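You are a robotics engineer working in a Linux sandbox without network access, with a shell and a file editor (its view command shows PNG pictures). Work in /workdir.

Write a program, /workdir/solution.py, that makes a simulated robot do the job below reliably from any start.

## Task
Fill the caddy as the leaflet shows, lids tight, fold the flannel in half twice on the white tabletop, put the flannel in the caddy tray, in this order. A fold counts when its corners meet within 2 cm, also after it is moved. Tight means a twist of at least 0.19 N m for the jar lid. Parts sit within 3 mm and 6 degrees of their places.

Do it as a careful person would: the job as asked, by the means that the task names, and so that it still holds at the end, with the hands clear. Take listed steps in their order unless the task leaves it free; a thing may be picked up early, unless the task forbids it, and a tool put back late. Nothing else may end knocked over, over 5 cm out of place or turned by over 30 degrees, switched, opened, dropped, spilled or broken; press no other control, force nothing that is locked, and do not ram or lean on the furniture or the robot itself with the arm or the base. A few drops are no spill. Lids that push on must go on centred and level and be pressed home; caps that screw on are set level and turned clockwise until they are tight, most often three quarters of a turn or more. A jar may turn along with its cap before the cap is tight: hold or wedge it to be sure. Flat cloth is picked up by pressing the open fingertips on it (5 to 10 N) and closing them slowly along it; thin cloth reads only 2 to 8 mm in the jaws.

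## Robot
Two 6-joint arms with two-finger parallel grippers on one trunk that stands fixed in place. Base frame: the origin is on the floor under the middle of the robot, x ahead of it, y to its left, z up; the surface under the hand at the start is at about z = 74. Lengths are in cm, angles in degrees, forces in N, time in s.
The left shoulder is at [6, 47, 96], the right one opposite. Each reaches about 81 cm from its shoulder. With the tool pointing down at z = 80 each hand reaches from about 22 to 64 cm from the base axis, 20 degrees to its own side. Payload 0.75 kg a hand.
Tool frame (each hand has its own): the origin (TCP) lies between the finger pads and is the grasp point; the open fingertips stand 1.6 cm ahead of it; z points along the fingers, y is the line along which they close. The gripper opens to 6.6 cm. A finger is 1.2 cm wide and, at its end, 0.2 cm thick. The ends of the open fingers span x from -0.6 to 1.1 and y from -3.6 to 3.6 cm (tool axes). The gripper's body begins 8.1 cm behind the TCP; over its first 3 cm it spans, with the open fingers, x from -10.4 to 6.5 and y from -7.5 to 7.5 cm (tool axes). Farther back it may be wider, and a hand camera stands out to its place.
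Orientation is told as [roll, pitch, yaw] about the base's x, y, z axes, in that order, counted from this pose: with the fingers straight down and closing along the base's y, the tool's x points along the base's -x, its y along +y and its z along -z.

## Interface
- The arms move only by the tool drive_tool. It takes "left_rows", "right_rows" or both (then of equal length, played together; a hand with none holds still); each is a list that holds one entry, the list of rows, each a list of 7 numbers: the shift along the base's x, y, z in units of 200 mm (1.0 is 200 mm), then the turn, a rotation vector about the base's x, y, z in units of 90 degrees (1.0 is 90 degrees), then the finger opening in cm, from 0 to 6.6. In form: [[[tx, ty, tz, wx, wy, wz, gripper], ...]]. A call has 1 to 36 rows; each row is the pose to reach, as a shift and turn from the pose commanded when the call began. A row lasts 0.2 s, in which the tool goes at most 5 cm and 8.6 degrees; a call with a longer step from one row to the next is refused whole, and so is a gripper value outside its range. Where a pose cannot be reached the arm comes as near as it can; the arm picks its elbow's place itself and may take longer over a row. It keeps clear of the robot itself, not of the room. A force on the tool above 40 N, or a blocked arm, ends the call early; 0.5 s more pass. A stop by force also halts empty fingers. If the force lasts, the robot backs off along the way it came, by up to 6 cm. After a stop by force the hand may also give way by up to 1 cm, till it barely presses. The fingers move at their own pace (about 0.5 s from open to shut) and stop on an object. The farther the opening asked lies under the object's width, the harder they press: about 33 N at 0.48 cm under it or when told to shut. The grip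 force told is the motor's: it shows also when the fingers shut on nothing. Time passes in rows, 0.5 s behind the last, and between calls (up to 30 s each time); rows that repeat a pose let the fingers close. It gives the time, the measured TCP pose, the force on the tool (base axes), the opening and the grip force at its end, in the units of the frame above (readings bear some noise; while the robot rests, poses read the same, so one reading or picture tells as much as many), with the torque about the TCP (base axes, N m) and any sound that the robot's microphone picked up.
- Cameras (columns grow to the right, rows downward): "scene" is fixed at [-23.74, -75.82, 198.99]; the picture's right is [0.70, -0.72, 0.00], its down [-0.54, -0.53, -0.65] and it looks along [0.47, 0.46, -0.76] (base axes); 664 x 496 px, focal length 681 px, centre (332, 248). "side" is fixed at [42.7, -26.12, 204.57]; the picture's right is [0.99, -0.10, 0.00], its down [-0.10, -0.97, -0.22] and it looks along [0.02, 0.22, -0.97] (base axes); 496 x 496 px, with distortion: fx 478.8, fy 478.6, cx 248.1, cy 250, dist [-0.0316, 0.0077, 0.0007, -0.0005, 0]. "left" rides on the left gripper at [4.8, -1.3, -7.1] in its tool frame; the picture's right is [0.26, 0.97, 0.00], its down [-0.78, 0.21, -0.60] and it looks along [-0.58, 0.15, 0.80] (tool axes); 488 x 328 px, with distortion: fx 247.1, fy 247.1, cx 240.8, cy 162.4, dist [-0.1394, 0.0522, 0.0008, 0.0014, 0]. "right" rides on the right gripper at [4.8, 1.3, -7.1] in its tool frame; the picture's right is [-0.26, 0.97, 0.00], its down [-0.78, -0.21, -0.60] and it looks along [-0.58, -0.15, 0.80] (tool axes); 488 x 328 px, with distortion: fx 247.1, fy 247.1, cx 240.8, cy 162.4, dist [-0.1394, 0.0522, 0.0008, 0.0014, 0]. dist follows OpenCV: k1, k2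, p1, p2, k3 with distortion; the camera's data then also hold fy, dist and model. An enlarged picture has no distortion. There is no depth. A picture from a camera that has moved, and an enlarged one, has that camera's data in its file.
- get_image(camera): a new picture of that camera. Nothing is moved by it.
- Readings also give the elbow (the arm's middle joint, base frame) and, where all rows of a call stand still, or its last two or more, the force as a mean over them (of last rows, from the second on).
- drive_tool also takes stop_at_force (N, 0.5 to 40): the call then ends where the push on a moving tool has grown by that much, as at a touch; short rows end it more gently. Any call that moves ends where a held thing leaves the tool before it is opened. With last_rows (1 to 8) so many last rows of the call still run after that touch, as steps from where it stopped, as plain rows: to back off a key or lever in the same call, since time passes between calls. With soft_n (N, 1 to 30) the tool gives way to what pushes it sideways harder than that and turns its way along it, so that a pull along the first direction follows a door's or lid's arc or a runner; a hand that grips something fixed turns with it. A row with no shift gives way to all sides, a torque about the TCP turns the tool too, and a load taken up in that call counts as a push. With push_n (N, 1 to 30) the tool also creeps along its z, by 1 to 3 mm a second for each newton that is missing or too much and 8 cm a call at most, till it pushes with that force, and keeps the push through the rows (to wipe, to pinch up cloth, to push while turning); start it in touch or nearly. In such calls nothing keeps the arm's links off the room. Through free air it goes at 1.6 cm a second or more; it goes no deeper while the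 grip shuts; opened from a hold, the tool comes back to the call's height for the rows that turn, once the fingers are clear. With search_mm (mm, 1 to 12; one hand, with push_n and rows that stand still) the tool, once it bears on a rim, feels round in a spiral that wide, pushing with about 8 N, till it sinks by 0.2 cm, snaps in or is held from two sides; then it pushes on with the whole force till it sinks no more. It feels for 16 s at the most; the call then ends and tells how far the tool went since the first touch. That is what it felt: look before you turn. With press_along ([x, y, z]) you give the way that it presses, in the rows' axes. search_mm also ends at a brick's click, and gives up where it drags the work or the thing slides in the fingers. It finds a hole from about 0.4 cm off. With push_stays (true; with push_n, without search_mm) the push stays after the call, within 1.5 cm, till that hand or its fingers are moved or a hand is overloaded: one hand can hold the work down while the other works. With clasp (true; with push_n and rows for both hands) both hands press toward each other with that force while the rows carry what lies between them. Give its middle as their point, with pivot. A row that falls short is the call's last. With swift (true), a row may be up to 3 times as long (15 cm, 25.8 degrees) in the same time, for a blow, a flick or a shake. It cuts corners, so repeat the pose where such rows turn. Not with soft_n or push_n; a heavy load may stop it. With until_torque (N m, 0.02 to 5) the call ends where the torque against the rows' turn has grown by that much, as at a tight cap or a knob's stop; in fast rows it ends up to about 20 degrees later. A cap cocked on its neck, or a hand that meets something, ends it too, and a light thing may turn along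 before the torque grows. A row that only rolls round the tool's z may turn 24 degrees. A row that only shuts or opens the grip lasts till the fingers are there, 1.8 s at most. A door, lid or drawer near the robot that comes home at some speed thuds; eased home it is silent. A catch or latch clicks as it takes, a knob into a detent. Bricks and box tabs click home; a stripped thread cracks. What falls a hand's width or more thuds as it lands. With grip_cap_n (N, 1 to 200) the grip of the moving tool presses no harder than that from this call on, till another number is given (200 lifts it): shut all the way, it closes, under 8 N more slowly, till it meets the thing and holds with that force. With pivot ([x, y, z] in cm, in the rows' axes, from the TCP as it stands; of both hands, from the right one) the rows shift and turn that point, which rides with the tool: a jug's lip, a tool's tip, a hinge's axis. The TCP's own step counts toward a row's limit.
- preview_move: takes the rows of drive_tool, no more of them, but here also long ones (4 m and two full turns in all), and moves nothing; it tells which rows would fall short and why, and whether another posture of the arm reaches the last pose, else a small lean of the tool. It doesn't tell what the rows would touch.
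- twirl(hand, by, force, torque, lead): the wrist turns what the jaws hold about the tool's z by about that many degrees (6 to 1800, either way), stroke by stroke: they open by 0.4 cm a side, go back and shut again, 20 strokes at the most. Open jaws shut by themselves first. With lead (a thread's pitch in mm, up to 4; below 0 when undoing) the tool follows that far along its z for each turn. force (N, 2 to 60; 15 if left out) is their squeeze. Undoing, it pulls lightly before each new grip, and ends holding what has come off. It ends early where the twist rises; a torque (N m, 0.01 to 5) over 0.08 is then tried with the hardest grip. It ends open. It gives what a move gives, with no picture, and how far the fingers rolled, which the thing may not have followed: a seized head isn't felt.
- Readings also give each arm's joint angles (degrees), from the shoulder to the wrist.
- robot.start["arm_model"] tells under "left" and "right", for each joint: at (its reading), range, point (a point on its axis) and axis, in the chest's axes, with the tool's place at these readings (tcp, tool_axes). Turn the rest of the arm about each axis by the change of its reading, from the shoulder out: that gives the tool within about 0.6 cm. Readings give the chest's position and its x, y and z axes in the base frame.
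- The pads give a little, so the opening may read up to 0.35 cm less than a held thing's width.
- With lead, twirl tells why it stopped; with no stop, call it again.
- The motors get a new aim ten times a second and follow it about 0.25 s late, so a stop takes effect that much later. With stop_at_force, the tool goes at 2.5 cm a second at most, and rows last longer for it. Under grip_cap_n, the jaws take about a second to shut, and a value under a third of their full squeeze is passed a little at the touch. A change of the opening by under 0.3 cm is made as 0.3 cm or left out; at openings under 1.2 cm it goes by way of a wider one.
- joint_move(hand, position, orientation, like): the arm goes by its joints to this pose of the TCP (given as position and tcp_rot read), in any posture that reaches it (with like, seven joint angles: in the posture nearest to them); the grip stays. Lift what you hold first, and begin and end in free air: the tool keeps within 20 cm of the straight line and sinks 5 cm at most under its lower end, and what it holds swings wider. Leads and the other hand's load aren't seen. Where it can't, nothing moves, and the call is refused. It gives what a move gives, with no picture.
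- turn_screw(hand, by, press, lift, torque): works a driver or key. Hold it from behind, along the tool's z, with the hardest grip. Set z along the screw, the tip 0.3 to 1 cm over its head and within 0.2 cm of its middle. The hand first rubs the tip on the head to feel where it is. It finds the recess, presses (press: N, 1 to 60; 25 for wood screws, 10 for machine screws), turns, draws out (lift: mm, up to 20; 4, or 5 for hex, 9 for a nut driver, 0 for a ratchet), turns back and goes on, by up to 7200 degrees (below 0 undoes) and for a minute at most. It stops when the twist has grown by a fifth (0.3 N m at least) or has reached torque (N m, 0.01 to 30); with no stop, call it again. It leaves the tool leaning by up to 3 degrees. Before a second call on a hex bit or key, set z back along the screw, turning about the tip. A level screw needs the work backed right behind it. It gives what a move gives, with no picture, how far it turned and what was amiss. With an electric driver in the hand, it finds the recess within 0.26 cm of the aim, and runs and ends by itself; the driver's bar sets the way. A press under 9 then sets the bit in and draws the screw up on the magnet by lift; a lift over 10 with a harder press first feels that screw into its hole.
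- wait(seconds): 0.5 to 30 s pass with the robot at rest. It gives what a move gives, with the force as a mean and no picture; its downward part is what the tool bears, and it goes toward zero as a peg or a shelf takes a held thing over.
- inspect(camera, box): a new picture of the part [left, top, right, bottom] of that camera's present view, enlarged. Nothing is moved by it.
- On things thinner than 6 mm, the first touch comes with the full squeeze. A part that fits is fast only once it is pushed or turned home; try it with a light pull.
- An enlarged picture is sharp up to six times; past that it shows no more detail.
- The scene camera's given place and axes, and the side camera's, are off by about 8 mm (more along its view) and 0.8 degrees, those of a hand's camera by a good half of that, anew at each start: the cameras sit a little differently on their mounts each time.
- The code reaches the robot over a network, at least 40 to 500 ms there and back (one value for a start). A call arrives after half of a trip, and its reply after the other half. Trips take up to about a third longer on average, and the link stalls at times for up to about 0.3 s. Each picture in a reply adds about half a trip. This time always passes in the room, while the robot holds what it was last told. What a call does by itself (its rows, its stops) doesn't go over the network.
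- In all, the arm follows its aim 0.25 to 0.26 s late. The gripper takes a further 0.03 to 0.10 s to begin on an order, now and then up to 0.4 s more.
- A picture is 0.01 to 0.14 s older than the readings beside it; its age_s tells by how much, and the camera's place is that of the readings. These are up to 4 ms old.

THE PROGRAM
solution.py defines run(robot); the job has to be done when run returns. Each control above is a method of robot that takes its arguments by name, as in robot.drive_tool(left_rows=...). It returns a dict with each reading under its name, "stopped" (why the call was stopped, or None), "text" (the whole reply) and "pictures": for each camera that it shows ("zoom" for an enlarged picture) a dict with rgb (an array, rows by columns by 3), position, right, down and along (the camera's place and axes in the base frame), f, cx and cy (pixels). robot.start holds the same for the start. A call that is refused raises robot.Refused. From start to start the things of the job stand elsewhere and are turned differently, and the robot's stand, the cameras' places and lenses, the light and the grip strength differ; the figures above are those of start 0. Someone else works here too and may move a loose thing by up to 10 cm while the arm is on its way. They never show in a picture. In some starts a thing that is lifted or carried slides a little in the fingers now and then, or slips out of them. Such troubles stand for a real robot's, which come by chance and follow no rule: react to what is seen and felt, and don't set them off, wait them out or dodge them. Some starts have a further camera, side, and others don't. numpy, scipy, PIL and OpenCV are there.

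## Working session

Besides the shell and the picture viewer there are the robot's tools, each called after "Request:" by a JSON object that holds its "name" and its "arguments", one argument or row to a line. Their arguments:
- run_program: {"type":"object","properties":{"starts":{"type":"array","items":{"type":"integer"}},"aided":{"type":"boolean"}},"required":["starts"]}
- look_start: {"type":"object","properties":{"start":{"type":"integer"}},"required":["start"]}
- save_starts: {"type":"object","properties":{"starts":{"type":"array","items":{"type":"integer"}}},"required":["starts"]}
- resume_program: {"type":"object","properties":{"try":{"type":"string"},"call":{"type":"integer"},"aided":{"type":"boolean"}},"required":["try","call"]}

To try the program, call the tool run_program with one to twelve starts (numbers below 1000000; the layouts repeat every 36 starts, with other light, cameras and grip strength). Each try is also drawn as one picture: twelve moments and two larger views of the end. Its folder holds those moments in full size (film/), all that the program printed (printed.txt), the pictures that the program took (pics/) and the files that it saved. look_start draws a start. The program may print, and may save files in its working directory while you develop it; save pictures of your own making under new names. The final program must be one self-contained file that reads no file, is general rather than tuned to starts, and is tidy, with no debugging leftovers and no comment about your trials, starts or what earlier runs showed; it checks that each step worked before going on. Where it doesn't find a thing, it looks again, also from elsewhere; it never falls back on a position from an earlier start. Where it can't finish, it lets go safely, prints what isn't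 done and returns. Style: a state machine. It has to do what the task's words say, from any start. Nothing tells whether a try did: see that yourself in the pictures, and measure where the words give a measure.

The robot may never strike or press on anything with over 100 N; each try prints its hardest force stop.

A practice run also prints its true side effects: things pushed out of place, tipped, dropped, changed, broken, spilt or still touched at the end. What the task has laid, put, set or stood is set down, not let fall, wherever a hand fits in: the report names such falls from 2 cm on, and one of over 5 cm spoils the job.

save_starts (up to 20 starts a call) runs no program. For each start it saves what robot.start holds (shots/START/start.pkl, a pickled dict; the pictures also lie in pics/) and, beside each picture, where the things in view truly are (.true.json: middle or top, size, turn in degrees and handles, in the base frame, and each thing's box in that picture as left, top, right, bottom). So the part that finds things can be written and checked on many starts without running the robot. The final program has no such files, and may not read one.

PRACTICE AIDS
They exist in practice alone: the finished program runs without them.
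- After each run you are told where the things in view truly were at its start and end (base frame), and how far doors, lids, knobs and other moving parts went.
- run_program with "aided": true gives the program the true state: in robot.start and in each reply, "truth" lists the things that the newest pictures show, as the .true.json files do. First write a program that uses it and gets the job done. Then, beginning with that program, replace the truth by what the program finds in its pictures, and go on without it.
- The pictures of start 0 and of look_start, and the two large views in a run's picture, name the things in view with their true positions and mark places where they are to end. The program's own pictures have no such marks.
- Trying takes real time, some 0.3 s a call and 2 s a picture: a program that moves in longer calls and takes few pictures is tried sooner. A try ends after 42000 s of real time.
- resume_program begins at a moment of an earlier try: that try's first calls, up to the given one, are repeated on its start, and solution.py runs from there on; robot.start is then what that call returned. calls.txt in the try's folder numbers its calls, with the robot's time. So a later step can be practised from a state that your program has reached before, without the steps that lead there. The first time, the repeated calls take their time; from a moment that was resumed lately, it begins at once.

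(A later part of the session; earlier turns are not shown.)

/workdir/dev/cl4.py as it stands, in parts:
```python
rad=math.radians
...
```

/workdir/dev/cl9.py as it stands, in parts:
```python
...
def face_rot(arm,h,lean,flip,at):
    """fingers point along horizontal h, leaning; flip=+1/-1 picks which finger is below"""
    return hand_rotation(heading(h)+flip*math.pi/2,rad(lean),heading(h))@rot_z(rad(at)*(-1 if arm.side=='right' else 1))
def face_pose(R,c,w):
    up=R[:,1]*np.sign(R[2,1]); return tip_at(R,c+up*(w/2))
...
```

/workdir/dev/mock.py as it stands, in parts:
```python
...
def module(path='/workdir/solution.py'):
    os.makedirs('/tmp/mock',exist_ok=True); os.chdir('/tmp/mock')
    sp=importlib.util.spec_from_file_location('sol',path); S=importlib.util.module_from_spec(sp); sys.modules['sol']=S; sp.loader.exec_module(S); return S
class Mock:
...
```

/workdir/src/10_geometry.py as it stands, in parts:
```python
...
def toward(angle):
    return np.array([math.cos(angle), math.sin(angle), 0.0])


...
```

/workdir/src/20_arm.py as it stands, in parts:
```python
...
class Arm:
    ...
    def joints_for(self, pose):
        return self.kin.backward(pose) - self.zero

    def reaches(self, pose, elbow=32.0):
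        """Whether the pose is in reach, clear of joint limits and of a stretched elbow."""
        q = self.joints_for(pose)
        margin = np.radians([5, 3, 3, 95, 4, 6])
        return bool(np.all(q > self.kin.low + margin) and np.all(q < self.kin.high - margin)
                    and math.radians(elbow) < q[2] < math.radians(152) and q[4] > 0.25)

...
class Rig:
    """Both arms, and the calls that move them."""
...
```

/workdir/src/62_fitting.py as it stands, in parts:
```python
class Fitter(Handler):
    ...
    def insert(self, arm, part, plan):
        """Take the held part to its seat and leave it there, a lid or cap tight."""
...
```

```bash
cd /workdir; cat dev/cl5.py dev/cl6.py dev/cl11.py dev/cl12.py dev/cl13.py dev/cl14.py; grep -n -A8 'def aim2\|def rise\|def tc' dev/cl16.py | head -30; grep -h -A7 'def tip_pose\|def tip_at\|def tip(\|def both\|def pressed\|def face_rot\|def away' dev/cl[0-9].py | head -70
```

```text
def rel(C,v):
    D=C-C[1]; return ' '.join('%.1f/%.1f'%(-D[k]@v,D[k]@np.cross(v,UP)) for k in (2,0,3))+' s%.2f'%spread(C)
def fold_strip(robot,rig,eyes,xend=30,yend=1,w=4.0,off=0):
    L,Rr=rig.left,rig.right
    C=drag(robot,rig,eyes,27); lean=rad(14); both(rig,{k:shifted(k.pose,6*UP) for k in rig.arms}); along=unit(at_height(C[3]+C[0]-C[2]-C[1],0))
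    e={L:(C[3]+C[0])/2-3.3*along+off*X,Rr:(C[2]+C[1])/2+3.3*along+off*X}; RS={L:hand_rotation(heading(-along),lean),Rr:hand_rotation(heading(along),lean)}
    both(rig,{k:[tip_pose(RS[k],e[k]+10*UP)] for k in e}); a=pinch3(rig,{k:(RS[k],e[k]) for k in e},w,7)
    RS={L:hand_rotation(-math.pi/2,lean),Rr:hand_rotation(math.pi/2,lean)}; half=11.65
    both(rig,{k:tip_pose(RS[k],a[k]+16*UP) for k in e},1.5)
    P={k:taut(np.array([xend,yend+s*half,74.15]),-X,18,14,.7) for k,s in ((L,1),(Rr,-1))}
    both(rig,{k:tip_pose(RS[k],P[k][0]+2*UP) for k in e},1.5); tips(rig,RS,P)
    rig.play({k:[k.q+k.lag]*4 for k in a},{k:[1,2,3,4] for k in a})
    both(rig,{k:shifted(k.pose,7*UP-X) for k in a},1.5)
    expect([[xend+13.5,yend+s*14.8,74] for s in (1,-1,-1,1)]); C=truec(robot,eyes); dbg('GAP1',np.array([C[3]-C[0],C[2]-C[1]]).round(1).tolist()); return C
def ruck(robot,rig,eyes,C,p=1.0,span=6.0,F=4,w=6.6):
    L,Rr=rig.left,rig.right; u=unit(at_height(C[3]+C[0]-C[2]-C[1],0)); m=C.mean(0)-7.3*np.cross(u,UP); S={L:1,Rr:-1}
    RS={k:hand_rotation(heading(s*u),rad(24),heading(-s*u)) for k,s in S.items()}
    def P(k,x,z=0): return tip_pose(RS[k],at_height(m+S[k]*x*u,74.22+z))
    both(rig,{k:[P(k,span+9,9),P(k,span,1.5)] for k in S},grip=w)
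    press_on(rig,{k:k.line(P(k,span),.6,least=4) for k in S},F)
    press_on(rig,{k:[k.joints_for(P(k,x)) for x in np.linspace(span,span-p-.15,8)] for k in S},F); D=truec(robot,eyes)
    both(rig,{k:[P(k,span-p,1.5),P(k,span+5,8)] for k in S},2); rig.move(L,frame(hand_rotation(0),(32,38,100))); E=truec(robot,eyes)
    dbg('RUCK',((D-C)@u).round(1),((E-C)@u).round(1)); save('t0',eyes.look('scene',m,15)); return E
def lay2(robot,eyes,rig,A,end,v,Lh,lam=8,h=.8,drag=2,slope=41,fw=1.5,log=None,side=0):
    R=min((hand_rotation(heading(s*v)-math.pi/2,rad(lam),heading(-v)) for s in (1,-1)),key=lambda R:abs(A.joints_for(tip_at(R,end))[5]-A.q[5]))
    R=R@rot_y(rad(side))
    run=(Lh+1-h)/math.tan(rad(slope)); P=[end+h*UP-drag*v-(1-u)*(run*v-(Lh+1-h)*UP) for u in np.linspace(0,1,14)]+[end+h*UP-drag*v*u for u in (.75,.5,.25,0)]
    z=max(tip(A)[2],P[0][2]+2.5); rig.move(A,tip_at(R,at_height(P[0],z)),pace=2.5); rig.move(A,tip_at(R,P[0]),pace=1.5); rig.play({A:A.commands([A.joints_for(tip_at(R,p)) for p in P])})
    log.append('laid '+rel(truec(robot,eyes),v))
    ws=[1,2,3,4,5,6,6]; rig.play({A:A.commands([A.joints_for(tip_at(R,P[-1]+v*w*.4+w*.08*UP)) for w in ws])},{A:ws}); log.append('open '+rel(truec(robot,eyes),v))
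    rig.move(A,shifted(A.pose,7*UP+fw*v),pace=2)
def fold_two(robot,rig,eyes,C,p=1.0,w=4.5,F=3,**kw):
    A=rig.right; u=unit(at_height(C[3]+C[0]-C[2]-C[1],0)); out=np.cross(u,UP); m=C.mean(0)-7.3*out; E=ruck(robot,rig,eyes,C,p,max(6,4.4+p)); m=m+((E.mean(0)-m)@u)*u
    R=hand_rotation(heading(out),rad(4)); rig.move(A,tip_pose(R,m+9*UP)); pinch3(rig,{A:(R,m)},w,F,74.25,12); D=truec(robot,eyes); log=['R%.2f'%A.width,((D-E)@u).round(1)]
    rig.play({A:A.commands(A.line(tip_pose(R,at_height(m,89)-2*Y),1.5))}); D=truec(robot,eyes); log.append((D-tip(A))[:,2].round(1)); Lh=float(np.clip(tip(A)[2]-D[:,2].mean(),7,13.5)); save('t3',eyes.look('scene',tip(A)-4*UP,11))
    v=toward(rad(160)); end=np.array([31,-1,74.2]); lay2(robot,eyes,rig,A,end,v,Lh,log=log,**kw); away(rig)
    lf=np.cross(v,UP); c=end-Lh*v-7*lf; expect([c]*4,[c,c+14.8*v,c+14.8*(lf+v),c+14.8*lf]); G=truec(robot,eyes); save('t4',eyes.look('scene',end-4*v,12))
    dbg('FOLD2',*log,'END',rel(G,v)); return v,end
def carry_spine(robot,rig,eyes,v,end,lam=35,w=3.2,under=.3,**kw):
    A=rig.right; C=truec(robot,eyes); O=carry(eyes.M,robot.truth['flannel']['corners']); e=end+v*(np.sort(O@v)[-2:].mean()-end@v)
    R=min((hand_rotation(heading(s*v)-math.pi/2,rad(lam),heading(-v)) for s in (1,-1)),key=lambda R:abs(A.joints_for(tip_at(R,end))[5])); up=R[:,1]*np.sign(-R[:,1]@v)
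    def P(x,d,z=0): return tip_at(R,at_height(e+d*v,74.05+z)+up*(x/2+.1))
    rig.move(A,P(w,1.2,8),P(w,1.2,1.2),grip=w); press_on(rig,{A:A.line(P(w,1.2),.5,least=4)},3); z0=low_tip(A,v)-74.05+.12; rig.move(A,P(w,1.2,z0+.5),pace=.6); rig.settle(A,P(w,1.0,z0),1.6,.04,3)
    rig.play({A:A.commands([A.joints_for(P(w,d,z0)) for d in np.linspace(1.0,-under,5)])})
    ws=np.linspace(w,0,10)[1:]; cs=A.commands([A.joints_for(P(x,-under,z0)) for x in ws])
    if rig.play({A:cs+cs[-1:]*2},{A:ws}): rig.play({A:cs[-1:]*5},{A:0})
    log=['R%.2f'%A.width,'grip '+rel(truec(robot,eyes),v)]; save('c1',eyes.look('right')); a=tip(A); R1=hand_rotation(heading(-R[:,0]))
    rig.play({A:A.commands(A.route([tip_at(R,a+1.5*UP),tip_at(R1,a+16*UP-4*v)],1.5))}); D=truec(robot,eyes); log.append((D-tip(A))[:,2].round(1)); Lh=float(np.clip(tip(A)[2]-D[:,2].mean(),7,14)); save('c2',eyes.look('scene',tip(A)-5*UP,11))
    T=robot.truth['caddy']; cad=eyes.M@table_pose(*T['centre'][:2],T['yaw']); tray=carry(cad,[0,4.6,.95])
    v=min((cad[:3,0],-cad[:3,0],cad[:3,1]),key=lambda t:abs(wrap(heading(t)-heading(v))))
    lay2(robot,eyes,rig,A,tray+v*(Lh-8.4)+.2*UP,v,Lh,log=log,drag=1.5,fw=0); rig.move(A,shifted(A.pose,4*UP),frame(hand_rotation(.5),(32,-2,96)))
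    G=truec(robot,eyes); save('c4',eyes.look('scene',tray,13)); dbg('CARRY',*log,'END',rel(G,v))
def hold_crease(robot,eyes,rig,R,g,lf,log):
    L=rig.left; rig.move(L,tip_pose(R,g+10*UP))
    for k in range(3):
        pinch3(rig,{L:(R,g)},4.0+.6*(k>0),5,74.2); log.append('L%.2f'%L.width)
        if L.width>.33: break
        rig.play({L:L.commands(L.route([tip_pose(R,at_height(g,78.7)),tip_pose(R,at_height(g,76))],1.2))}); rig.set_grip(L,4.6,4)
def fold_tent(robot,rig,eyes,C,sl=12.0,sr=6.8,H=7,lam=10,hl=0,v=172,**kw):
    L,A=rig.left,rig.right; fw=unit(at_height(C[3]+C[0]-C[2]-C[1],0)); lf=np.cross(UP,fw); m=C.mean(0); log=[]
    RL=hand_rotation(heading(lf),rad(18),heading(-lf)); a=at_height(m+sl*lf,74.25); hold_crease(robot,eyes,rig,RL,a,lf,log)
    rig.play({L:L.commands(L.line(tip_pose(RL,a+H*UP-.8*lf),1.2))}); D=truec(robot,eyes); log.append(((D-C)@fw).round(1)); save('t0',eyes.look('scene',m+6*lf+3*UP,15))
    log+=bite(rig,eyes,at_height(m+sr*lf,74.45),lf)
    D=truec(robot,eyes); log.append((D-tip(A))[[2,1,0,3],2].round(1)); Lh=float(np.clip(tip(A)[2]-D[:,2].mean(),6,10)); save('t3',eyes.look('scene',tip(A)-1*UP,11))
    v=toward(rad(v)); end=np.array([35,-2.5,74.2]); lay2(robot,eyes,rig,A,end,v,Lh,lam=lam,drag=2.5,slope=41,fw=2.5,log=[]); away(rig)
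    lf=np.cross(v,UP); c=end-8*v-7*lf; expect([c]*4,[c,c+14.8*v,c+14.8*(lf+v),c+14.8*lf]); G=truec(robot,eyes); save('t4',eyes.look('scene',end,12))
    dbg('FOLD2',*log,'END',rel(G,v)); return v,end
def bulge_pinch(rig,A,R,e,v,w=3.2,under=.8):
    up=R[:,1]*np.sign(-R[:,1]@v)
    def P(x,d,z=0): return tip_pose(R,at_height(e+d*v,74.05+z)+up*(x/2+.1))
    rig.move(A,P(w,1.3,9),P(w,1.3,1.2),grip=w); press_on(rig,{A:A.line(P(w,1.3,-.2),.5,least=4)},3); z0=low_tip(A,v)-74.05+.12; rig.move(A,P(w,1.3,z0+.5),pace=.6); rig.settle(A,P(w,1.0,z0),1.6,.04,3)
    rig.play({A:A.commands([A.joints_for(P(w,d,z0)) for d in np.linspace(1.0,.2,3)])})
    cs=A.commands([A.joints_for(P(w*(1-u),.2-(under+.2)*u,z0+.25*u)) for u in np.linspace(0,1,10)[1:]])
    if rig.play({A:cs+cs[-1:]*2},{A:np.linspace(w,0,10)[1:]}): rig.play({A:cs[-1:]*5},{A:0})
    return ['L%.2f'%A.width]
def carry_deep(robot,rig,eyes,v,end,side=2.5,H=7.5,back=3.5,lam=10,hl=20,**kw):
    L,A=rig.left,rig.right; C=truec(robot,eyes); O=carry(eyes.M,robot.truth['flannel']['corners']); lf=np.cross(v,UP); m=at_height(O.mean(0),74); m=m+lf*((O@lf).max()-7.4-m@lf); e=m+v*(np.sort(O@v)[-2:].mean()-m@v)
    R0=hand_rotation(heading(-lf),rad(16)); R=turn(np.cross(-v,UP)*rad(9))@R0
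    log=bulge_pinch(rig,L,R,e+(7.4-side)*lf,v,**kw)
    if L.width<.1: rig.move(L,shifted(L.pose,3*UP),pace=1.5); log+=hem(robot,eyes,rig,L,R0,e+(7.4-side)*lf,v,3.4,2.6,5,.1,9,False,.46)[2:]
    log.append('grip '+rel(truec(robot,eyes),v)); a=tip(L)
    rig.play({L:L.commands([L.joints_for(tip_at(R0,a+H*math.sin(u*math.pi/2)*UP-back*(1-math.cos(u*math.pi/2))*v)) for u in np.linspace(0,1,10)[1:]])}); save('c0',eyes.look('scene',m+3*UP,12)); log.append('up '+rel(truec(robot,eyes),v))
    g=at_height(tip(L)+(e-tip(L))@lf*lf-.3*lf,75.0); RR=hand_rotation(heading(-lf),rad(33),heading(lf)); b=-RR[:,2]
    rig.move(A,tip_pose(RR,g+16*b-4*lf),tip_pose(RR,g+9*b+.7*v),grip=6.6); rig.move(A,tip_pose(RR,g+.7*v),pace=1.2); save('c1',eyes.look('right'))
    cs=A.commands([A.joints_for(tip_pose(RR,g+x*v)) for x in np.linspace(.7,0,12)])
    if rig.play({A:cs+cs[-1:]*2},{A:np.linspace(6.6,0,12)}): rig.set_grip(A,0,5)
    log+=['R%.2f'%A.width,'bit '+rel(truec(robot,eyes),v)]
    rig.set_grip(L,3.5,3); rig.move(L,shifted(L.pose,5*UP+3*lf),pace=2); rig.move(L,frame(hand_rotation(0),(32,38,100)))
    R=hand_rotation(heading(-lf),rad(hl),heading(lf)); rig.play({A:A.commands(A.line(tip_pose(R,g+13*UP-3*lf-3*v),1.5))})
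    D=truec(robot,eyes); log.append((D-tip(A))[[2,1,0,3],2].round(1)); Lh=float(np.clip(tip(A)[2]-D[:,2].mean(),6,11)); save('c2',eyes.look('scene',tip(A)-1*UP,11))
    T=robot.truth['caddy']; cad=eyes.M@table_pose(*T['centre'][:2],T['yaw']); tray=carry(cad,[0,4.6,.95])
    v=min((cad[:3,0],-cad[:3,0],cad[:3,1],-cad[:3,1]),key=lambda t:abs(wrap(heading(t)-rad(235))))
    lay2(robot,eyes,rig,A,tray+v*(Lh-7.9)+.2*UP,v,Lh,lam=lam,log=[],drag=1.5,fw=1,side=hl); rig.move(A,shifted(A.pose,4*UP),frame(hand_rotation(.5),(32,-2,96)))
    G=truec(robot,eyes); save('c4',eyes.look('scene',tray,13)); dbg('CARRY',*log,'END',rel(G,v))
def lowest(arm): return carry(arm.pose,[[x,s*(arm.width/2+.1),1.6] for x in(-.6,.6) for s in(-1,1)])[:,2].min()
def bear(rig,spec,w,F,z=74.0):
    """spec arm->(R,point). puts the open tips down and bears with F; returns hold commands and touched points"""
    P={a:tip_pose(R,at_height(g,z)) for a,(R,g) in spec.items()}
    both(rig,{a:[shifted(P[a],7*UP),shifted(P[a],2.5*UP)] for a in P},grip=w); both(rig,{a:shifted(P[a],.9*UP) for a in P},pace=1.0)
    for k in range(2):
        if max(length((a.place-P[a][:3,3])[:2]) for a in P)>.08: rig.follow({a:a.line(shifted(P[a],.8*UP),1.0,least=3) for a in P})
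    paths={a:a.line(shifted(P[a],-.9*UP),.3,least=4) for a in P}; rig.play({a:a.commands(paths[a]) for a in P})
    g={a:at_height(spec[a][1],lowest(a)) for a in P}; hold={}
    for a in P:
        q=a.joints_for(tip_pose(spec[a][0],g[a])); middle,half=a.slack(q); hold[a]=pressed(a,q+middle+half*np.sign(paths[a][-1]-paths[a][0]),F)
    rig.play({a:[hold[a]]*2 for a in P}); return hold,g
def shut(rig,hold,w,rows=3,to=0):
    ws=np.arange(w-.33,to,-.33).tolist()+[to]; seq=np.append(np.repeat(ws,rows),[to]*2); stop=''
    for k in range(4):
        if not rig.play({a:[hold[a]]*len(seq) for a in hold},{a:seq for a in hold}): break
        stop+='S'; x=max(a.width for a in hold); seq=np.append(seq[seq<x-.15],[to]*3)
    return stop+' '.join('%s%.2f'%(a.side[0],a.width) for a in hold)
def fold_hang(robot,rig,eyes,RS,e,RS2,w,F,rows,end,d,half,lam=0,name='t',top=None):
    L,A=rig.left,rig.right; C=truec(robot,eyes); fw=RS[A][:,1]*np.sign(RS[A][0,1])
    hold,a=bear(rig,{k:(RS[k],e[k]) for k in e},w,F); log=['z%.2f/%.2f'%(a[L][2]-74,a[A][2]-74),shut(rig,hold,w,rows)]; log.append(((truec(robot,eyes)-C)@fw)[[2,1,0,3]].round(1))
    hang=14.85-w/2+.3; both(rig,{k:tip_pose(RS[k],a[k]+(hang+3.5)*UP) for k in e},1.5); D=truec(robot,eyes); log.append((D-tip(A))[[2,1,0,3],2].round(1)); save(name+'3',eyes.look('scene',(tip(A)+tip(L))/2-6*UP,13))
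    P={k:taut(np.array([end[0],end[1]+s*half,a[k][2]+.15]),d,hang+5.2,hang+1.2,.8) for k,s in ((L,1),(A,-1))}
    both(rig,{k:tip_pose(RS2[k],P[k][0]+2*UP) for k in e},1.5); tips(rig,RS2,P)
    ws=[1,2,3,4,5,6,6]; rig.play({k:k.commands([k.joints_for(tip_pose(RS2[k],P[k][-1]+x*(.08*UP+.3*d))) for x in ws]) for k in e},{k:ws for k in e})
    both(rig,{k:shifted(k.pose,7*UP+1.5*d+s*Y) for k,s in ((L,1),(A,-1))},1.5); return log
def first_fold(robot,rig,eyes,w=4.0,F=9,rows=2,xend=30):
    L,A=rig.left,rig.right; C=drag(robot,rig,eyes,27); lean=rad(14); both(rig,{k:shifted(k.pose,6*UP) for k in rig.arms}); along=unit(at_height(C[3]+C[0]-C[2]-C[1],0))
    e={L:(C[3]+C[0])/2-3.3*along,A:(C[2]+C[1])/2+3.3*along}; RS={L:hand_rotation(heading(-along),lean),A:hand_rotation(heading(along),lean)}
    both(rig,{k:[tip_pose(RS[k],e[k]+10*UP)] for k in e})
    log=fold_hang(robot,rig,eyes,RS,e,{L:hand_rotation(-math.pi/2,lean),A:hand_rotation(math.pi/2,lean)},w,F,rows,(xend,1),-X,11.65,name='f')
    expect([[xend+13.5,1+s*14.8,74] for s in (1,-1,-1,1)]); C=truec(robot,eyes); dbg('GAP1',*log,np.array([C[3]-C[0],C[2]-C[1]])[:,:2].round(1).tolist()); along=unit(at_height(C[3]+C[0]-C[2]-C[1],0))
    rotate_strip(rig,C.mean(0)-7*np.cross(along,UP),heading(along),np.array([39.5,1.5,74]),0,9,0); away(rig); return truec(robot,eyes)
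def second_fold(robot,rig,eyes,C,w=6.6,F=11,rows=3,sl=11.8,sr=3.0,lean=22,xend=32,bias=0):
    L,A=rig.left,rig.right; fw=unit(at_height(C[3]+C[0]-C[2]-C[1],0)); lf=np.cross(UP,fw); m=C.mean(0)+bias*fw
    RS={L:hand_rotation(heading(lf),rad(lean),heading(-lf)),A:hand_rotation(heading(-lf),rad(lean),heading(lf))}; e={L:m+sl*lf,A:m+sr*lf}
    both(rig,{k:tip_pose(RS[k],e[k]+12*UP+(3*lf if k is L else -3*lf)) for k in e})
    log=fold_hang(robot,rig,eyes,RS,e,{k:hand_rotation(s*math.pi/2,rad(lean),-s*math.pi/2) for k,s in ((L,1),(A,-1))},w,F,rows,(xend,1.5),-X,(sl-sr)/2+.05); away(rig)
    c=np.array([xend+12,-6,74]); expect([c]*4,[c,c-14.8*X,c+14.8*(Y-X),c+14.8*Y]); G=truec(robot,eyes); save('t4',eyes.look('scene',c+7*(Y-X),12)); dbg('FOLD2',*log,'END',rel(G,-X)); return G
def carry_pinch(robot,rig,eyes,G,a=7.4,b=7.4,ang=0,w=6.6,F=13,rows=3,H=11):
    """a: from the open end toward the spine, b: from the open side toward the crease"""
    A=rig.right; v=-X; c=at_height(G.mean(0),74); g=c+a*v+b*Y; yaw=-math.pi/2+rad(ang); R=hand_rotation(yaw,rad(10),yaw+math.pi)
    rig.move(A,tip_pose(R,g+12*UP)); hold,t=bear(rig,{A:(R,g)},w,F,74.2); log=['z%.2f'%(t[A][2]-74),shut(rig,hold,w,rows)]; D=truec(robot,eyes); log+=[((D-G)@v)[[2,1,0,3]].round(1),'grip '+rel(D,v)]; save('c1',eyes.look('right'))
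    rig.play({A:A.commands(A.line(tip_pose(R,t[A]+H*UP),1.2))}); D=truec(robot,eyes); log+=[(D-tip(A))[[2,1,0,3],2].round(1),((D-tip(A))@v)[[2,1,0,3]].round(1)]; save('c2',eyes.look('scene',tip(A)-2*UP,10))
    mid=np.array([38,-2,0]); e=at_height(mid+(g-(c+7.4*(v+Y))),t[A][2]+.3); rig.play({A:A.commands(A.route([tip_pose(R,e+H*UP),tip_pose(R,e)],1.0))}); log.append('down '+rel(truec(robot,eyes),v))
    press_on(rig,{A:A.line(tip_pose(R,e-.3*UP),.3,least=3)},5); rig.play({A:[A.q+A.lag]*22},{A:np.linspace(0,6.6,21)[1:]}); rig.move(A,shifted(A.pose,6*UP),pace=1.5); away(rig)
    D=truec(robot,eyes); save('c4',eyes.look('scene',at_height(mid,74),12)); dbg('CARRY',*log,'END',rel(D,v),'z',(D[:,2]-74).round(1),robot.truth['flannel'].get('lies_open'))
< truncated lines 142-183 >
...2,4,5)] for a in P})
    g={a:at_height(spec[a][1],lowest(a)) for a in P}; hold={}; cmds={}
    mid={a:(a.place-P[a][:3,3]).round(2) for a in P}
    for a in P:
        q=a.joints_for(tip_pose(spec[a][0],g[a])); middle,half=a.slack(q); base=middle+half*np.sign(paths[a][-1]-paths[a][0])
        if pull: g[a]=g[a]+pull[a]
        q1=a.joints_for(tip_pose(spec[a][0],g[a])); cmds[a]=[pressed(a,q+(q1-q)*u+base,f) for u,f in ((.5,5),(1,5),(1,(5+F)/2),(1,F))]; hold[a]=cmds[a][-1]
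    rig.play(cmds); dbg('LAND',*[np.concatenate([pre[a][:2],mid[a],(tip(a)-g[a])[:2]]).round(2) for a in P]); return hold,g
def centre_by_eye(rig,eyes,arm,C,across,z,name=None):
    """C: estimate. returns corners refit in this arm's picture"""
    v=eyes.look(arm.side); P=cloth_border(v,z); D,seen=fit_sides(C,P)
    if name: draw(name,v,D,P)
    return D,seen
def spot(C,side,inset):
    """point of the midline between near and far edge, inset from the left (side=1) or right (-1) edge"""
    l,r=(C[0]+C[3])/2,(C[1]+C[2])/2; u=unit(l-r); return l-inset*u if side>0 else r+inset*u
def drag2(robot,rig,eyes,C,x=27,y=1.0,W=30.3):
    L,Rr=rig.left,rig.right; lean=math.radians(10); RS={L:hand_rotation(-math.pi/2,lean),Rr:hand_rotation(math.pi/2,lean)}
    along=unit(at_height(C[0]-C[1],0)); inward=np.cross(along,UP)
    a={L:C[0]+3*inward-2.5*along,Rr:C[1]+3*inward+2.5*along}; b={L:np.array([x+3,y+W/2-2.5,0]),Rr:np.array([x+3,y+2.5-W/2,0])}
    both(rig,{k:[shifted(k.pose,max(0,88-k.place[2])*UP),tip_pose(RS[k],a[k]+12*UP)] for k in a},grip=2.0)
    hold,a=land(rig,{k:(RS[k],a[k]) for k in a},2.0,5); b={k:at_height(b[k],a[k][2]) for k in a}
    press_on(rig,{k:[k.joints_for(tip_pose(RS[k],p)) for p in np.linspace(a[k],b[k],14)] for k in a},5)
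    both(rig,{k:tip_pose(RS[k],b[k]+3*UP) for k in a},1.5); return np.array([[x,y+14.85,74.1],[x,y-14.85,74.1],[x+29.7,y-14.85,74.1],[x+29.7,y+14.85,74.1]])
def lay_one(rig,RS2,zs,end,d,half,hang,kind,h=.8): return lay_two(rig,RS2,zs,end,d,half,hang,0,kind,h)
def first_fold2(robot,rig,eyes,scout,w=4.0,F=7,rows=2,xend=30,sd=2.5,pull=.3):
    L,A=rig.left,rig.right; C,seen,v=survey_cloth(rig,eyes,scout,(46,5)); dbg('SEE0',(C-truec(robot,eyes))[:,:2].ravel().round(2),seen); draw('s0',v,C)
    C=drag2(robot,rig,eyes,C); lean=rad(14); both(rig,{k:shifted(k.pose,6*UP) for k in rig.arms}); along=Y
    RS={L:hand_rotation(heading(-along),lean),A:hand_rotation(heading(along),lean)}
    both(rig,{k:[tip_pose(RS[k],spot(C,s,sd)+13*UP)] for k,s in ((L,1),(A,-1))},grip=w); T=truec(robot,eyes); e={}
    for k,s in ((L,1),(A,-1)):
        D,seen=centre_by_eye(rig,eyes,k,C,X,74.1,'s'+k.side[0]); e[k]=spot(D,s,sd); dbg('SEE1',k.side,(e[k]-spot(T,s,sd))[:2].round(2),seen,length(D-np.roll(D,-1,0)).round(1),length(T-np.roll(T,-1,0)).round(1))
    along=unit(at_height(e[L]-e[A],0)); RS={L:hand_rotation(heading(-along),lean),A:hand_rotation(heading(along),lean)}; fw=np.cross(along,UP)
    hold,a=land(rig,{k:(RS[k],e[k]) for k in e},w,F,pull={L:pull*along,A:-pull*along}); log=[shut(rig,hold,w,rows)]; log.append(((truec(robot,eyes)-T)@fw)[[2,1,0,3]].round(1)); save('f1',eyes.look('right',tip(A)+.5*UP,4))
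    hang=14.85-w/2+.3; both(rig,{k:tip_pose(RS[k],a[k]+(hang+3.5)*UP) for k in e},1.5); D=truec(robot,eyes); log.append((D-tip(A))[[2,1,0,3],2].round(1))
    paths=lay_one(rig,{L:hand_rotation(-math.pi/2,lean),A:hand_rotation(math.pi/2,lean)},{k:a[k][2] for k in a},(xend,1),-X,length(a[L]-a[A])/2,hang,'taut'); let_go(rig,paths,-X)
    expect([[xend+13.5,1+s*14.8,74] for s in (1,-1,-1,1)]); C=truec(robot,eyes); dbg('GAP1',*log,np.array([C[3]-C[0],C[2]-C[1]])[:,:2].round(1).tolist(),robot.truth['flannel'].get('size')); along=unit(at_height(C[3]+C[0]-C[2]-C[1],0))
    rotate_strip(rig,C.mean(0)-7*np.cross(along,UP),heading(along),np.array([39.5,1.5,74]),0,9,0); return np.array([[39.5+a*14.85,1.5+b*7.5,74.2] for a,b in ((-1,1),(-1,-1),(1,-1),(1,1))])
def second_fold3(robot,rig,eyes,C,lays,w=6.6,F=11,rows=3,sl=3.0,sr=2.5,lean=22,xend=30,pull=.25):
    L,A=rig.left,rig.right; lf=Y; RS={L:hand_rotation(heading(lf),rad(lean),heading(-lf)),A:hand_rotation(heading(-lf),rad(lean),heading(lf))}
    both(rig,{k:tip_pose(RS[k],spot(C,s,d)+13*UP+s*2*lf) for k,s,d in ((L,1,sl),(A,-1,sr))},grip=w); T=truec(robot,eyes); e={}; fT=unit(at_height(T[3]+T[0]-T[2]-T[1],0))
    for k,s,d in ((L,1,sl),(A,-1,sr)):
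        D,seen=centre_by_eye(rig,eyes,k,C,X,74.2,'t'+k.side[0]); e[k]=spot(D,s,d); dbg('SEE2',k.side,round((e[k]-T.mean(0))@fT,2),round((e[k]-T.mean(0))@np.cross(UP,fT),2),seen,length(D-np.roll(D,-1,0)).round(1),'hd',np.degrees([heading(D[2]+D[3]-D[0]-D[1]),heading(fT)]).round(1))
    fw=unit(D[2]+D[3]-D[0]-D[1]); lf=np.cross(UP,fw); RS={L:hand_rotation(heading(lf),rad(lean),heading(-lf)),A:hand_rotation(heading(-lf),rad(lean),heading(lf))}
    hold,a=land(rig,{k:(RS[k],e[k]) for k in e},w,F,73.9,pull={L:pull*lf,A:-pull*lf}); log=[shut(rig,hold,w,rows)]; log.append(((truec(robot,eyes)-T)@fw)[[2,1,0,3]].round(1)); save('t1',eyes.look('right',tip(A)+.5*UP,5))
    hang=14.85-w/2+.3; RS2={k:hand_rotation(s*math.pi/2,rad(lean),-s*math.pi/2) for k,s in ((L,1),(A,-1))}
    for i,kw in enumerate(lays):
        both(rig,{k:tip_pose(RS[k],a[k]+(hang+3.5)*UP) for k in e},1.5); D=truec(robot,eyes); log.append('\n  hang z%s y%s'%((D-D[1])[[2,0,3],2].round(1),(D-D[1])[[2,0,3],1].round(1)))
        paths=lay_two(rig,RS2,{k:a[k][2] for k in a},(xend,1.5),-X,length(a[L]-a[A])/2,hang,**kw); log.append('%s '%list(kw.values())+rel(truec(robot,eyes),-X))
    let_go(rig,paths,-X); away(rig)
    c=np.array([xend+12,-6,74]); expect([c]*4,[c,c-14.8*X,c+14.8*(Y-X),c+14.8*Y]); G=truec(robot,eyes); save('t4',eyes.look('scene',c+7*(Y-X),12)); dbg('FOLD2',*log,'END',rel(G,-X)); return G
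def survey_cloth(rig,eyes,scout,at,forward=X,z=74.1,xs=(-11,8)):
    P=[]
    for dx in xs:
        v=scout.overlook(rig.right,at[0]+dx,at[1],30.0); P.append(cloth_border(v,z))
    P=np.vstack(P); C,seen=fit_sides(box_around(P,forward),P); return C,seen,v
def feel_level(rig,spec,z,F=7,tilt=2.5):
    h={a:[] for a in spec}
    for k,s in enumerate((-1,1)):
        P={a:tip_pose(R@rot_x(s*rad(tilt)),at_height(g,z+.15)) for a,(R,g) in spec.items()}
        both(rig,{a:shifted(P[a],(1.2 if k else 3)*UP) for a in P},2 if k else 3.5,grip=6.6); both(rig,{a:shifted(P[a],.7*UP) for a in P},1)
        cs={a:a.commands(a.line(P[a],.3,least=3)) for a in P}; rig.play({a:cs[a]+[pressed(a,cs[a][-1],f) for f in (F/2,F)] for a in P})
        for a in P: h[a].append(carry(a.pose,[[x,s*3.4,1.6] for x in(-.6,.6)])[:,2].min() if False else carry(a.pose,[[x,y*3.4,1.6] for x in(-.6,.6) for y in (-1,1)])[:,2].reshape(2,2).min(0))
        both(rig,{a:shifted(a.pose,1.0*UP) for a in P},1)
    out={}
    for a in spec:
        lo=[int(np.argmin(x)) for x in h[a]]; hy={lo[k]:h[a][k][lo[k]] for k in (0,1)}
        if len(hy)<2: out[a]=(spec[a][0],z); dbg('LEVEL?',h[a]); continue
        R=spec[a][0]; want=(hy[1]-hy[0])/6.8; ax=np.cross(unit(at_height(R[:,1],0)),UP); out[a]=(turn(ax*want)@R,(hy[0]+hy[1])/2); dbg('LEVEL',a.side,round(math.degrees(want),2),round(out[a][1]-74,2),out[a][0][2,1]*6.8,hy[1]-hy[0])
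    return out
def second_fold3(robot,rig,eyes,C,lays,w=6.6,F=11,rows=3,sl=3.0,sr=2.5,lean=22,xend=30,pull=.25,level=True):
    L,A=rig.left,rig.right; lf=Y; R0={L:hand_rotation(heading(lf),rad(lean),heading(-lf)),A:hand_rotation(heading(-lf),rad(lean),heading(lf))}; sides=((L,1,sl),(A,-1,sr))
    both(rig,{k:tip_pose(R0[k],spot(C,s,d)+13*UP+s*2*lf) for k,s,d in sides},grip=w); lev={k:(R0[k],73.9) for k in R0}
    if level:
        lev=feel_level(rig,{k:(R0[k],spot(C,s,d)) for k,s,d in sides},73.9); both(rig,{k:tip_pose(R0[k],spot(C,s,d)+13*UP+s*2*lf) for k,s,d in sides},grip=w)
    T=truec(robot,eyes); e={}; fT=unit(at_height(T[3]+T[0]-T[2]-T[1],0)); fws=[]
    for k,s,d in sides:
        D,seen=centre_by_eye(rig,eyes,k,C,X,74.2,'t'+k.side[0]); edge=(D[3],D[0]) if s>0 else (D[2],D[1]); f=unit(edge[0]-edge[1]); fws.append(f); e[k]=np.mean(edge,0)-s*d*np.cross(UP,f)
        dbg('SEE2',k.side,round((e[k]-T.mean(0))@fT,2),round((e[k]-T.mean(0))@np.cross(UP,fT),2),seen,length(D-np.roll(D,-1,0)).round(1),'hd',np.degrees([heading(f),heading(fT)]).round(1))
    fw=unit(sum(fws)); lf=np.cross(UP,fw); RS={k:rot_z(heading(fw))@lev[k][0] for k in e}
    hold,a=land(rig,{k:(RS[k],e[k]) for k in e},w,F,np.mean([lev[k][1] for k in e]),pull={L:pull*lf,A:-pull*lf}); dbg('ROLL',*[round(math.degrees(k.pose[2,1]-RS[k][2,1]),2) for k in e],*[k.force[2] for k in e])
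    log=[shut(rig,hold,w,rows)]; log.append(((truec(robot,eyes)-T)@fw)[[2,1,0,3]].round(1)); save('t1',eyes.look('right',tip(A)+.5*UP,5))
    hang=14.85-w/2+.3; RS2={k:hand_rotation(s*math.pi/2,rad(lean),-s*math.pi/2) for k,s in ((L,1),(A,-1))}
    for i,kw in enumerate(lays):
        both(rig,{k:tip_pose(RS[k],a[k]+(hang+3.5)*UP) for k in e},1.5); D=truec(robot,eyes); log.append('\n  hang z%s y%s'%((D-D[1])[[2,0,3],2].round(1),(D-D[1])[[2,0,3],1].round(1)))
        paths=lay_two(rig,RS2,{k:a[k][2] for k in a},(xend,1.5),-X,length(a[L]-a[A])/2,hang,**kw); log.append('%s '%list(kw.values())+rel(truec(robot,eyes),-X))
    let_go(rig,paths,-X); away(rig)
    c=np.array([xend+12,-6,74]); expect([c]*4,[c,c-14.8*X,c+14.8*(Y-X),c+14.8*Y]); G=truec(robot,eyes); save('t4',eyes.look('scene',c+7*(Y-X),12)); dbg('FOLD2',*log,'END',rel(G,-X),robot.truth['flannel'].get('size')); return G
1:def tc(robot,eyes): return carry(eyes.M,robot.truth['flannel']['own_corners'])
2-def strip_ready(robot,rig,eyes,scout): return first_fold2(robot,rig,eyes,scout,[dict(lam=0,kind='drag',h=.3)])
3:def aim2(robot,rig,eyes,C,w,sl,sr,lean,bias):
4-    L,A=rig.left,rig.right; lf=Y; R0={L:hand_rotation(heading(lf),rad(lean),heading(-lf)),A:hand_rotation(heading(-lf),rad(lean),heading(lf))}; sides=((L,1,sl),(A,-1,sr))
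5-    both(rig,{k:tip_pose(R0[k],spot(C,s,d)+13*UP+s*2*lf) for k,s,d in sides},grip=w); T=truec(robot,eyes); e={}; fws=[]
6-    for k,s,d in sides:
7-        D,seen=centre_by_eye(rig,eyes,k,C,X,74.2); edge=(D[3],D[0]) if s>0 else (D[2],D[1]); f=unit(edge[0]-edge[1]); fws.append(f); e[k]=np.mean(edge,0)-s*d*np.cross(UP,f)+bias*f
8-    fw=unit(sum(fws)); return {k:(rot_z(heading(fw))@R0[k],e[k]) for k in e},fw,T
9-def finish2(robot,rig,eyes,spec,a,w,log,lean=22,xend=30,lay=dict(lam=25,kind='arc',h=.5)):
10-    L,A=rig.left,rig.right; hang=14.85-w/2+.3; RS2={k:hand_rotation(s*math.pi/2,rad(lean),-s*math.pi/2) for k,s in ((L,1),(A,-1))}
11-    both(rig,{k:tip_pose(spec[k][0],a[k]+(hang+3.5)*UP) for k in a},1.5); D=truec(robot,eyes); log.append('\n  hang z%s y%s'%((D-D[1])[[2,0,3],2].round(1),(D-D[1])[[2,0,3],1].round(1)))
--
31:def rise(rig,hold,h):
32-    paths={k:k.commands(k.line(shifted(k.pose,(h+.1)*UP),.4,least=3)) for k in hold}; rig.play({k:list(np.linspace(hold[k],paths[k][0],4)[1:-1])+paths[k] for k in hold})
33-def two_stage(robot,rig,eyes,C,stages,h,w=6.6,F=8,sl=3.0,sr=2.8,lean=22,bias=0,rows=2):
34-    L,A=rig.left,rig.right; spec,fw,T=aim2(robot,rig,eyes,C,w,sl,sr,lean,bias); lf=np.cross(UP,fw); log=['%s h %.1f off %.2f'%(stages,h,(T[2]+T[3]-T[0]-T[1])@fw/2)]
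35-    def note(i):
36-        v=eyes.look('right',a[A]-1.0*lf+.8*UP,4.6); save('s%d'%i,v); D=tc(robot,eyes)-T
37-        log.append('\n  w%.2f/%.2f tip %.1f %.1f z %.1f %.1f u%s y%s'%(L.width,A.width,*[(tip(k)-T.mean(0))@fw for k in a],lowest(L)-74,lowest(A)-74,(D@fw)[[2,1,0,3]].round(1),(D@lf)[[2,1,0,3]].round(1)))
38-    for i,ws in enumerate(stages):
39-        hold,a=land(rig,spec,w,F,73.9); shut(rig,hold,w,rows,ws); note(i)
def tip_pose(R,p):
    low=max((R@np.array([x,0,1.6]))[2]*-1 for x in (-.6,.6))
    o=np.array(p,float)-R@np.array([0,0,1.6]); o[2]=p[2]+low
    return frame(R,o)
COMPL=np.radians([0.14,0.14,0.11,0.42,0.40,0.4])
def pressed(arm,q,force):
    return q+COMPL*arm.kin.torques(q,-force*UP,carry(arm.pose_at(q),[0,0,1.6]))
def save(name,view,scale=1):
    cv2.imwrite(name+'.jpg',(np.clip(view.image,0,1.1)**.8/1.08*255).astype(np.uint8)[:,:,::-1])
def corners_true(robot,eyes):
    T=robot.truth; c=T['caddy']; M=eyes.caddy@inverse(table_pose(*c['centre'][:2],c['yaw']))
    return carry(M,T['flannel']['own_corners'])
def both(rig,goals,pace=3.5,grip=None):
    rig.follow({a:a.route(g if isinstance(g,list) else [g],pace) for a,g in goals.items()},None if grip is None else {a:grip for a in goals})
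def press_on(rig,paths,F):
    cmd={a:[pressed(a,c,F) for c in a.commands(p)] for a,p in paths.items()}
    s=rig.play(cmd)
    if s: dbg('STOP',s)
def pinch(rig,spec,w,F=7):
    both(rig,{a:[tip_pose(R,g+5*UP),tip_pose(R,g+1.5*UP)] for a,(R,g) in spec.items()},grip=w)
--
def away(rig):
    both(rig,{a:[shifted(a.pose,8*UP),frame(hand_rotation(a.bearing(p)),p)] for a,p in ((rig.left,np.array([32,38,100.])),(rig.right,np.array([24,-76,102.])))})
def drag(robot,rig,eyes,x=23.9,y=1.0):
    L,Rr=rig.left,rig.right; eyes.look('scene'); C=corners_true(robot,eyes)
    lean=math.radians(10); RS={L:hand_rotation(-math.pi/2,lean),Rr:hand_rotation(math.pi/2,lean)}
    along=unit(at_height(C[0]-C[1],0)); inward=np.cross(along,UP); W=28.8
    a={L:at_height(C[0]+3*inward-2.5*along,74.2),Rr:at_height(C[1]+3*inward+2.5*along,74.2)}
    b={L:np.array([x+3,y+W/2-2.5,74.2]),Rr:np.array([x+3,y+2.5-W/2,74.2])}
--
def tip(arm): return carry(arm.pose,[0,0,1.6])
def fold2(robot,rig,eyes,C,side=4.5,w=4.8,tilt=4,rel='a',k=0.0,h=1.1):
    L=rig.left; out=unit(at_height(C[0]+C[3]-C[1]-C[2],0)); fw=np.cross(out,UP)
    c=C[[0,3]]; e=c.mean(0)+side*fw; e=e+out*(max(c@out)-e@out)
    log=edge_grab(rig,eyes,L,e,out,w,w-.7,9,tilt); a=tip(L); R=L.pose[:3,:3]
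    D=truec(robot,eyes); hem=29.7-(a-D[[1,2]].mean(0))@out
    def target(D): return at_height(D[[1,2]].mean(0)+side*fw+(hem+k)*out,74+h)
    b=target(D); span=length((b-a)[:2]); P=arc(a,b+2.5*UP+1.5*out,.42*span,20)
--
def tip_at(R,p): return frame(R,p-R@np.array([0,0,1.6]))
def fold1c(robot,rig,eyes,xm=39.5,yend=10.5):
    L,Rr=rig.left,rig.right
    C=drag(robot,rig,eyes,27); lean=math.radians(14)
    along=unit(at_height(C[3]+C[0]-C[2]-C[1],0)); sd=3.3
    RS={L:hand_rotation(heading(-along),lean),Rr:hand_rotation(heading(along),lean)}
    e={L:(C[3]+C[0])/2-sd*along,Rr:(C[2]+C[1])/2+sd*along}; half=length(e[L]-e[Rr])/2
    both(rig,{k:[shifted(k.pose,6*UP),tip_pose(RS[k],e[k]+8*UP)] for k in e})
--
def face_rot(arm,h,lean,flip,at):
    """fingers point along horizontal h, leaning; flip=+1/-1 picks which finger is below"""
    return hand_rotation(heading(h)+flip*math.pi/2,rad(lean),heading(h))@rot_z(rad(at)*(-1 if arm.side=='right' else 1))
def face_pose(R,c,w):
    up=R[:,1]*np.sign(R[2,1]); return tip_at(R,c+up*(w/2))
def shut_along(rig,poses,widths):
    cs={k:k.commands([k.joints_for(p) for p in P]) for k,P in poses.items()}
    if rig.play({k:c+c[-1:]*2 for k,c in cs.items()},{k:widths for k in cs}): rig.play({k:c[-1:]*5 for k,c in cs.items()},{k:widths[-1] for k in cs})
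```

```bash
cd /workdir; cat > dev/tq11.py <<'E'
import sys; sys.path.insert(0,'/workdir/dev')
from mock import *
import numpy as np, math
S=module(); m=Mock(S); rig=S.Rig(m); A=rig.right; L=rig.left; rad=math.radians
print(np.degrees(A.kin.low).round(),np.degrees(A.kin.high).round())
for lean in (58,):
  for hd in (40,55,70,85):
    print('lean',lean,'hd',hd)
    for x in (34,38,42,46):
        row=[]
        for y in (-2,2,6,10,14):
            h=S.toward(rad(hd)); R=S.face_rot(A,h,lean,1,0); P=S.face_pose(R,np.array([x,y,74.]),4.4); q=np.degrees(A.joints_for(P))
            row.append('%s e%3d w%4d/%3d/%4d'%('ok' if A.reaches(P) else '--',q[2],q[3],q[4],q[5]))
        print(x,' | '.join(row))
E
python3 dev/tq11.py; sed -n 1,12p dev/cl13.py | cut -c1-220; grep -h -A12 'def rotate_strip' dev/cl[0-9].py | tail -13 | cut -c1-220; grep -h -A3 'def truec\|def expect' dev/cl[0-9].py dev/harness.py dev/show.py| cut -c1-200
```

```text
[-175. -104.    2. -175. -105. -175.] [175.  70. 178. 175. 126. 175.]
lean 58 hd 40
34 -- e113 w-140/ 36/  71 | -- e104 w-132/ 33/  63 | -- e 94 w-121/ 30/  52 | -- e 82 w-109/ 28/  39 | -- e 69 w -94/ 27/  23
38 -- e108 w-146/ 32/  72 | -- e 99 w-136/ 29/  63 | -- e 89 w-124/ 26/  51 | -- e 78 w-109/ 24/  36 | -- e 64 w -91/ 24/  17
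42 -- e103 w-150/ 28/  72 | -- e 94 w-139/ 25/  63 | -- e 84 w-125/ 22/  49 | -- e 72 w-107/ 20/  31 | -- e 57 w -84/ 21/   8
46 -- e 97 w-155/ 24/  73 | -- e 88 w-142/ 20/  62 | -- e 77 w-124/ 17/  45 | -- e 65 w -99/ 16/  21 | -- e 48 w -71/ 19/  -7
lean 58 hd 55
34 -- e116 w-173/ 34/  86 | -- e107 w-167/ 29/  82 | -- e 98 w-159/ 24/  76 | -- e 88 w-148/ 19/  66 | -- e 76 w-129/ 15/  48
38 -- e110 w 179/ 31/  90 | -- e102 w-174/ 26/  86 | -- e 93 w-167/ 20/  80 | -- e 82 w-154/ 15/  69 | -- e 70 w-130/ 10/  46
42 -- e104 w 170/ 27/  95 | -- e 96 w 175/ 22/  92 | -- e 87 w-176/ 16/  87 | -- e 76 w-163/ 11/  75 | -- e 63 w-123/  5/  36
46 -- e 97 w 160/ 24/ 103 | -- e 89 w 164/ 18/ 101 | -- e 79 w 169/ 12/  98 | -- e 68 w 179/  6/  90 | -- e 53 w -46/  2/ -41
lean 58 hd 70
34 -- e114 w 154/ 35/ 102 | -- e107 w 156/ 30/ 103 | -- e 98 w 157/ 24/ 104 | -- e 88 w 157/ 18/ 107 | -- e 77 w 154/ 12/ 112
38 -- e108 w 144/ 33/ 108 | -- e101 w 145/ 28/ 111 | -- e 92 w 144/ 22/ 114 | -- e 82 w 140/ 17/ 121 | -- e 70 w 128/ 11/ 135
42 -- e101 w 133/ 31/ 117 | -- e 93 w 133/ 26/ 121 | -- e 85 w 130/ 21/ 127 | -- e 74 w 121/ 16/ 138 | -- e 61 w  99/ 11/ 163
46 -- e 93 w 122/ 29/ 127 | -- e 85 w 119/ 25/ 133 | -- e 76 w 113/ 20/ 142 | -- e 65 w  99/ 16/ 159 | -- e 50 w  72/ 15/-171
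lean 58 hd 85
34 -- e109 w 123/ 39/ 116 | -- e102 w 122/ 35/ 121 | -- e 93 w 120/ 30/ 128 | -- e 84 w 114/ 26/ 136 | -- e 72 w 104/ 22/ 149
38 -- e102 w 113/ 38/ 124 | -- e 95 w 112/ 35/ 130 | -- e 86 w 108/ 31/ 137 | -- e 76 w 102/ 27/ 147 | -- e 64 w  90/ 24/ 162
42 -- e 94 w 104/ 39/ 133 | -- e 86 w 102/ 35/ 139 | -- e 78 w  97/ 32/ 147 | -- e 67 w  90/ 29/ 159 | -- e 53 w  77/ 28/ 174
46 -- e 85 w  94/ 40/ 142 | -- e 77 w  92/ 37/ 149 | -- e 67 w  86/ 34/ 158 | -- e 55 w  78/ 33/ 170 | -- e 36 w  64/ 33/-170
def survey_cloth(rig,eyes,scout,at,forward=X,z=74.1,arm=None):
    arm=arm or rig.right; v=scout.overlook(arm,at[0],at[1],30.0); P=cloth_border(v,z); C,seen=fit_sides(box_around(P,forward),P); return C,seen,v
def draw(name,v,C,P=None):
    im=(np.clip(v.image,0,1.1)**.8/1.08*255).astype(np.uint8)[:,:,::-1].copy()
    if P is not None:
        for u in v.project(P): cv2.circle(im,tuple(np.round(u).astype(int).tolist()),0,(0,255,0))
    for u in v.project(C): cv2.circle(im,tuple(np.clip(np.round(u),-999,999).astype(int).tolist()),4,(0,0,255))
    cv2.imwrite(name+'.jpg',im)
def land(rig,spec,w,F,z=74.1,pull=None):
    """spec arm->(R,point). gentle landing, then bear with F; pull: arm->shift made while bearing"""
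    P={a:tip_pose(R,at_height(g,z)) for a,(R,g) in spec.items()}
    both(rig,{a:shifted(P[a],2.5*UP) for a in P},grip=w); both(rig,{a:shifted(P[a],.9*UP) for a in P},pace=1.0)
def rotate_strip(rig,m0,h0,m1,h1,half=9,off=0,grow=.35):
    L,Rr=rig.left,rig.right
    def poses(u,up=0):
        m=at_height(m0+(m1-m0)*u,74.1+up); h=h0+(h1-h0)*u; ax=toward(h); r={}
        for k,s in ((L,1),(Rr,-1)):
            p=m+(off+s*(half+grow*u))*ax
            r[k]=tip_pose(hand_rotation(h-(math.pi/2 if s>0 else 0),math.radians(18)),p)
        return r
    both(rig,{k:[poses(0,10)[k],poses(0,1.5)[k]] for k in rig.arms},grip=1.5)
    press_on(rig,{k:k.line(poses(0)[k],.8) for k in rig.arms},4)
    press_on(rig,{k:[k.joints_for(poses(u)[k]) for u in np.linspace(0,1,20)] for k in rig.arms},4)
    both(rig,{k:[poses(1,3)[k],shifted(poses(1,8)[k],(k is L)*np.array([-3,6,0]))] for k in rig.arms},2)
def two_folds(robot,rig,eyes,sr=2.0,w=4.2,F=7,off1=0,off2=0,pics=False):
def truec(robot,eyes):
    eyes.look('scene'); T=robot.truth
    if not hasattr(eyes,'M'):
        c=[t for t in robot.start['truth'] if t['name']=='caddy'][0]; eyes.M=eyes.caddy@inverse(table_pose(*c['centre'][:2],c['yaw']))
--
def expect(C,O=None): pass
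def tips_of(arm,pose=None):
    return carry(arm.pose if pose is None else pose,[[0,s*(arm.width/2+.1),1.6] for s in (-1,1)])
def level(rig,arm,R,g,F=4):
```

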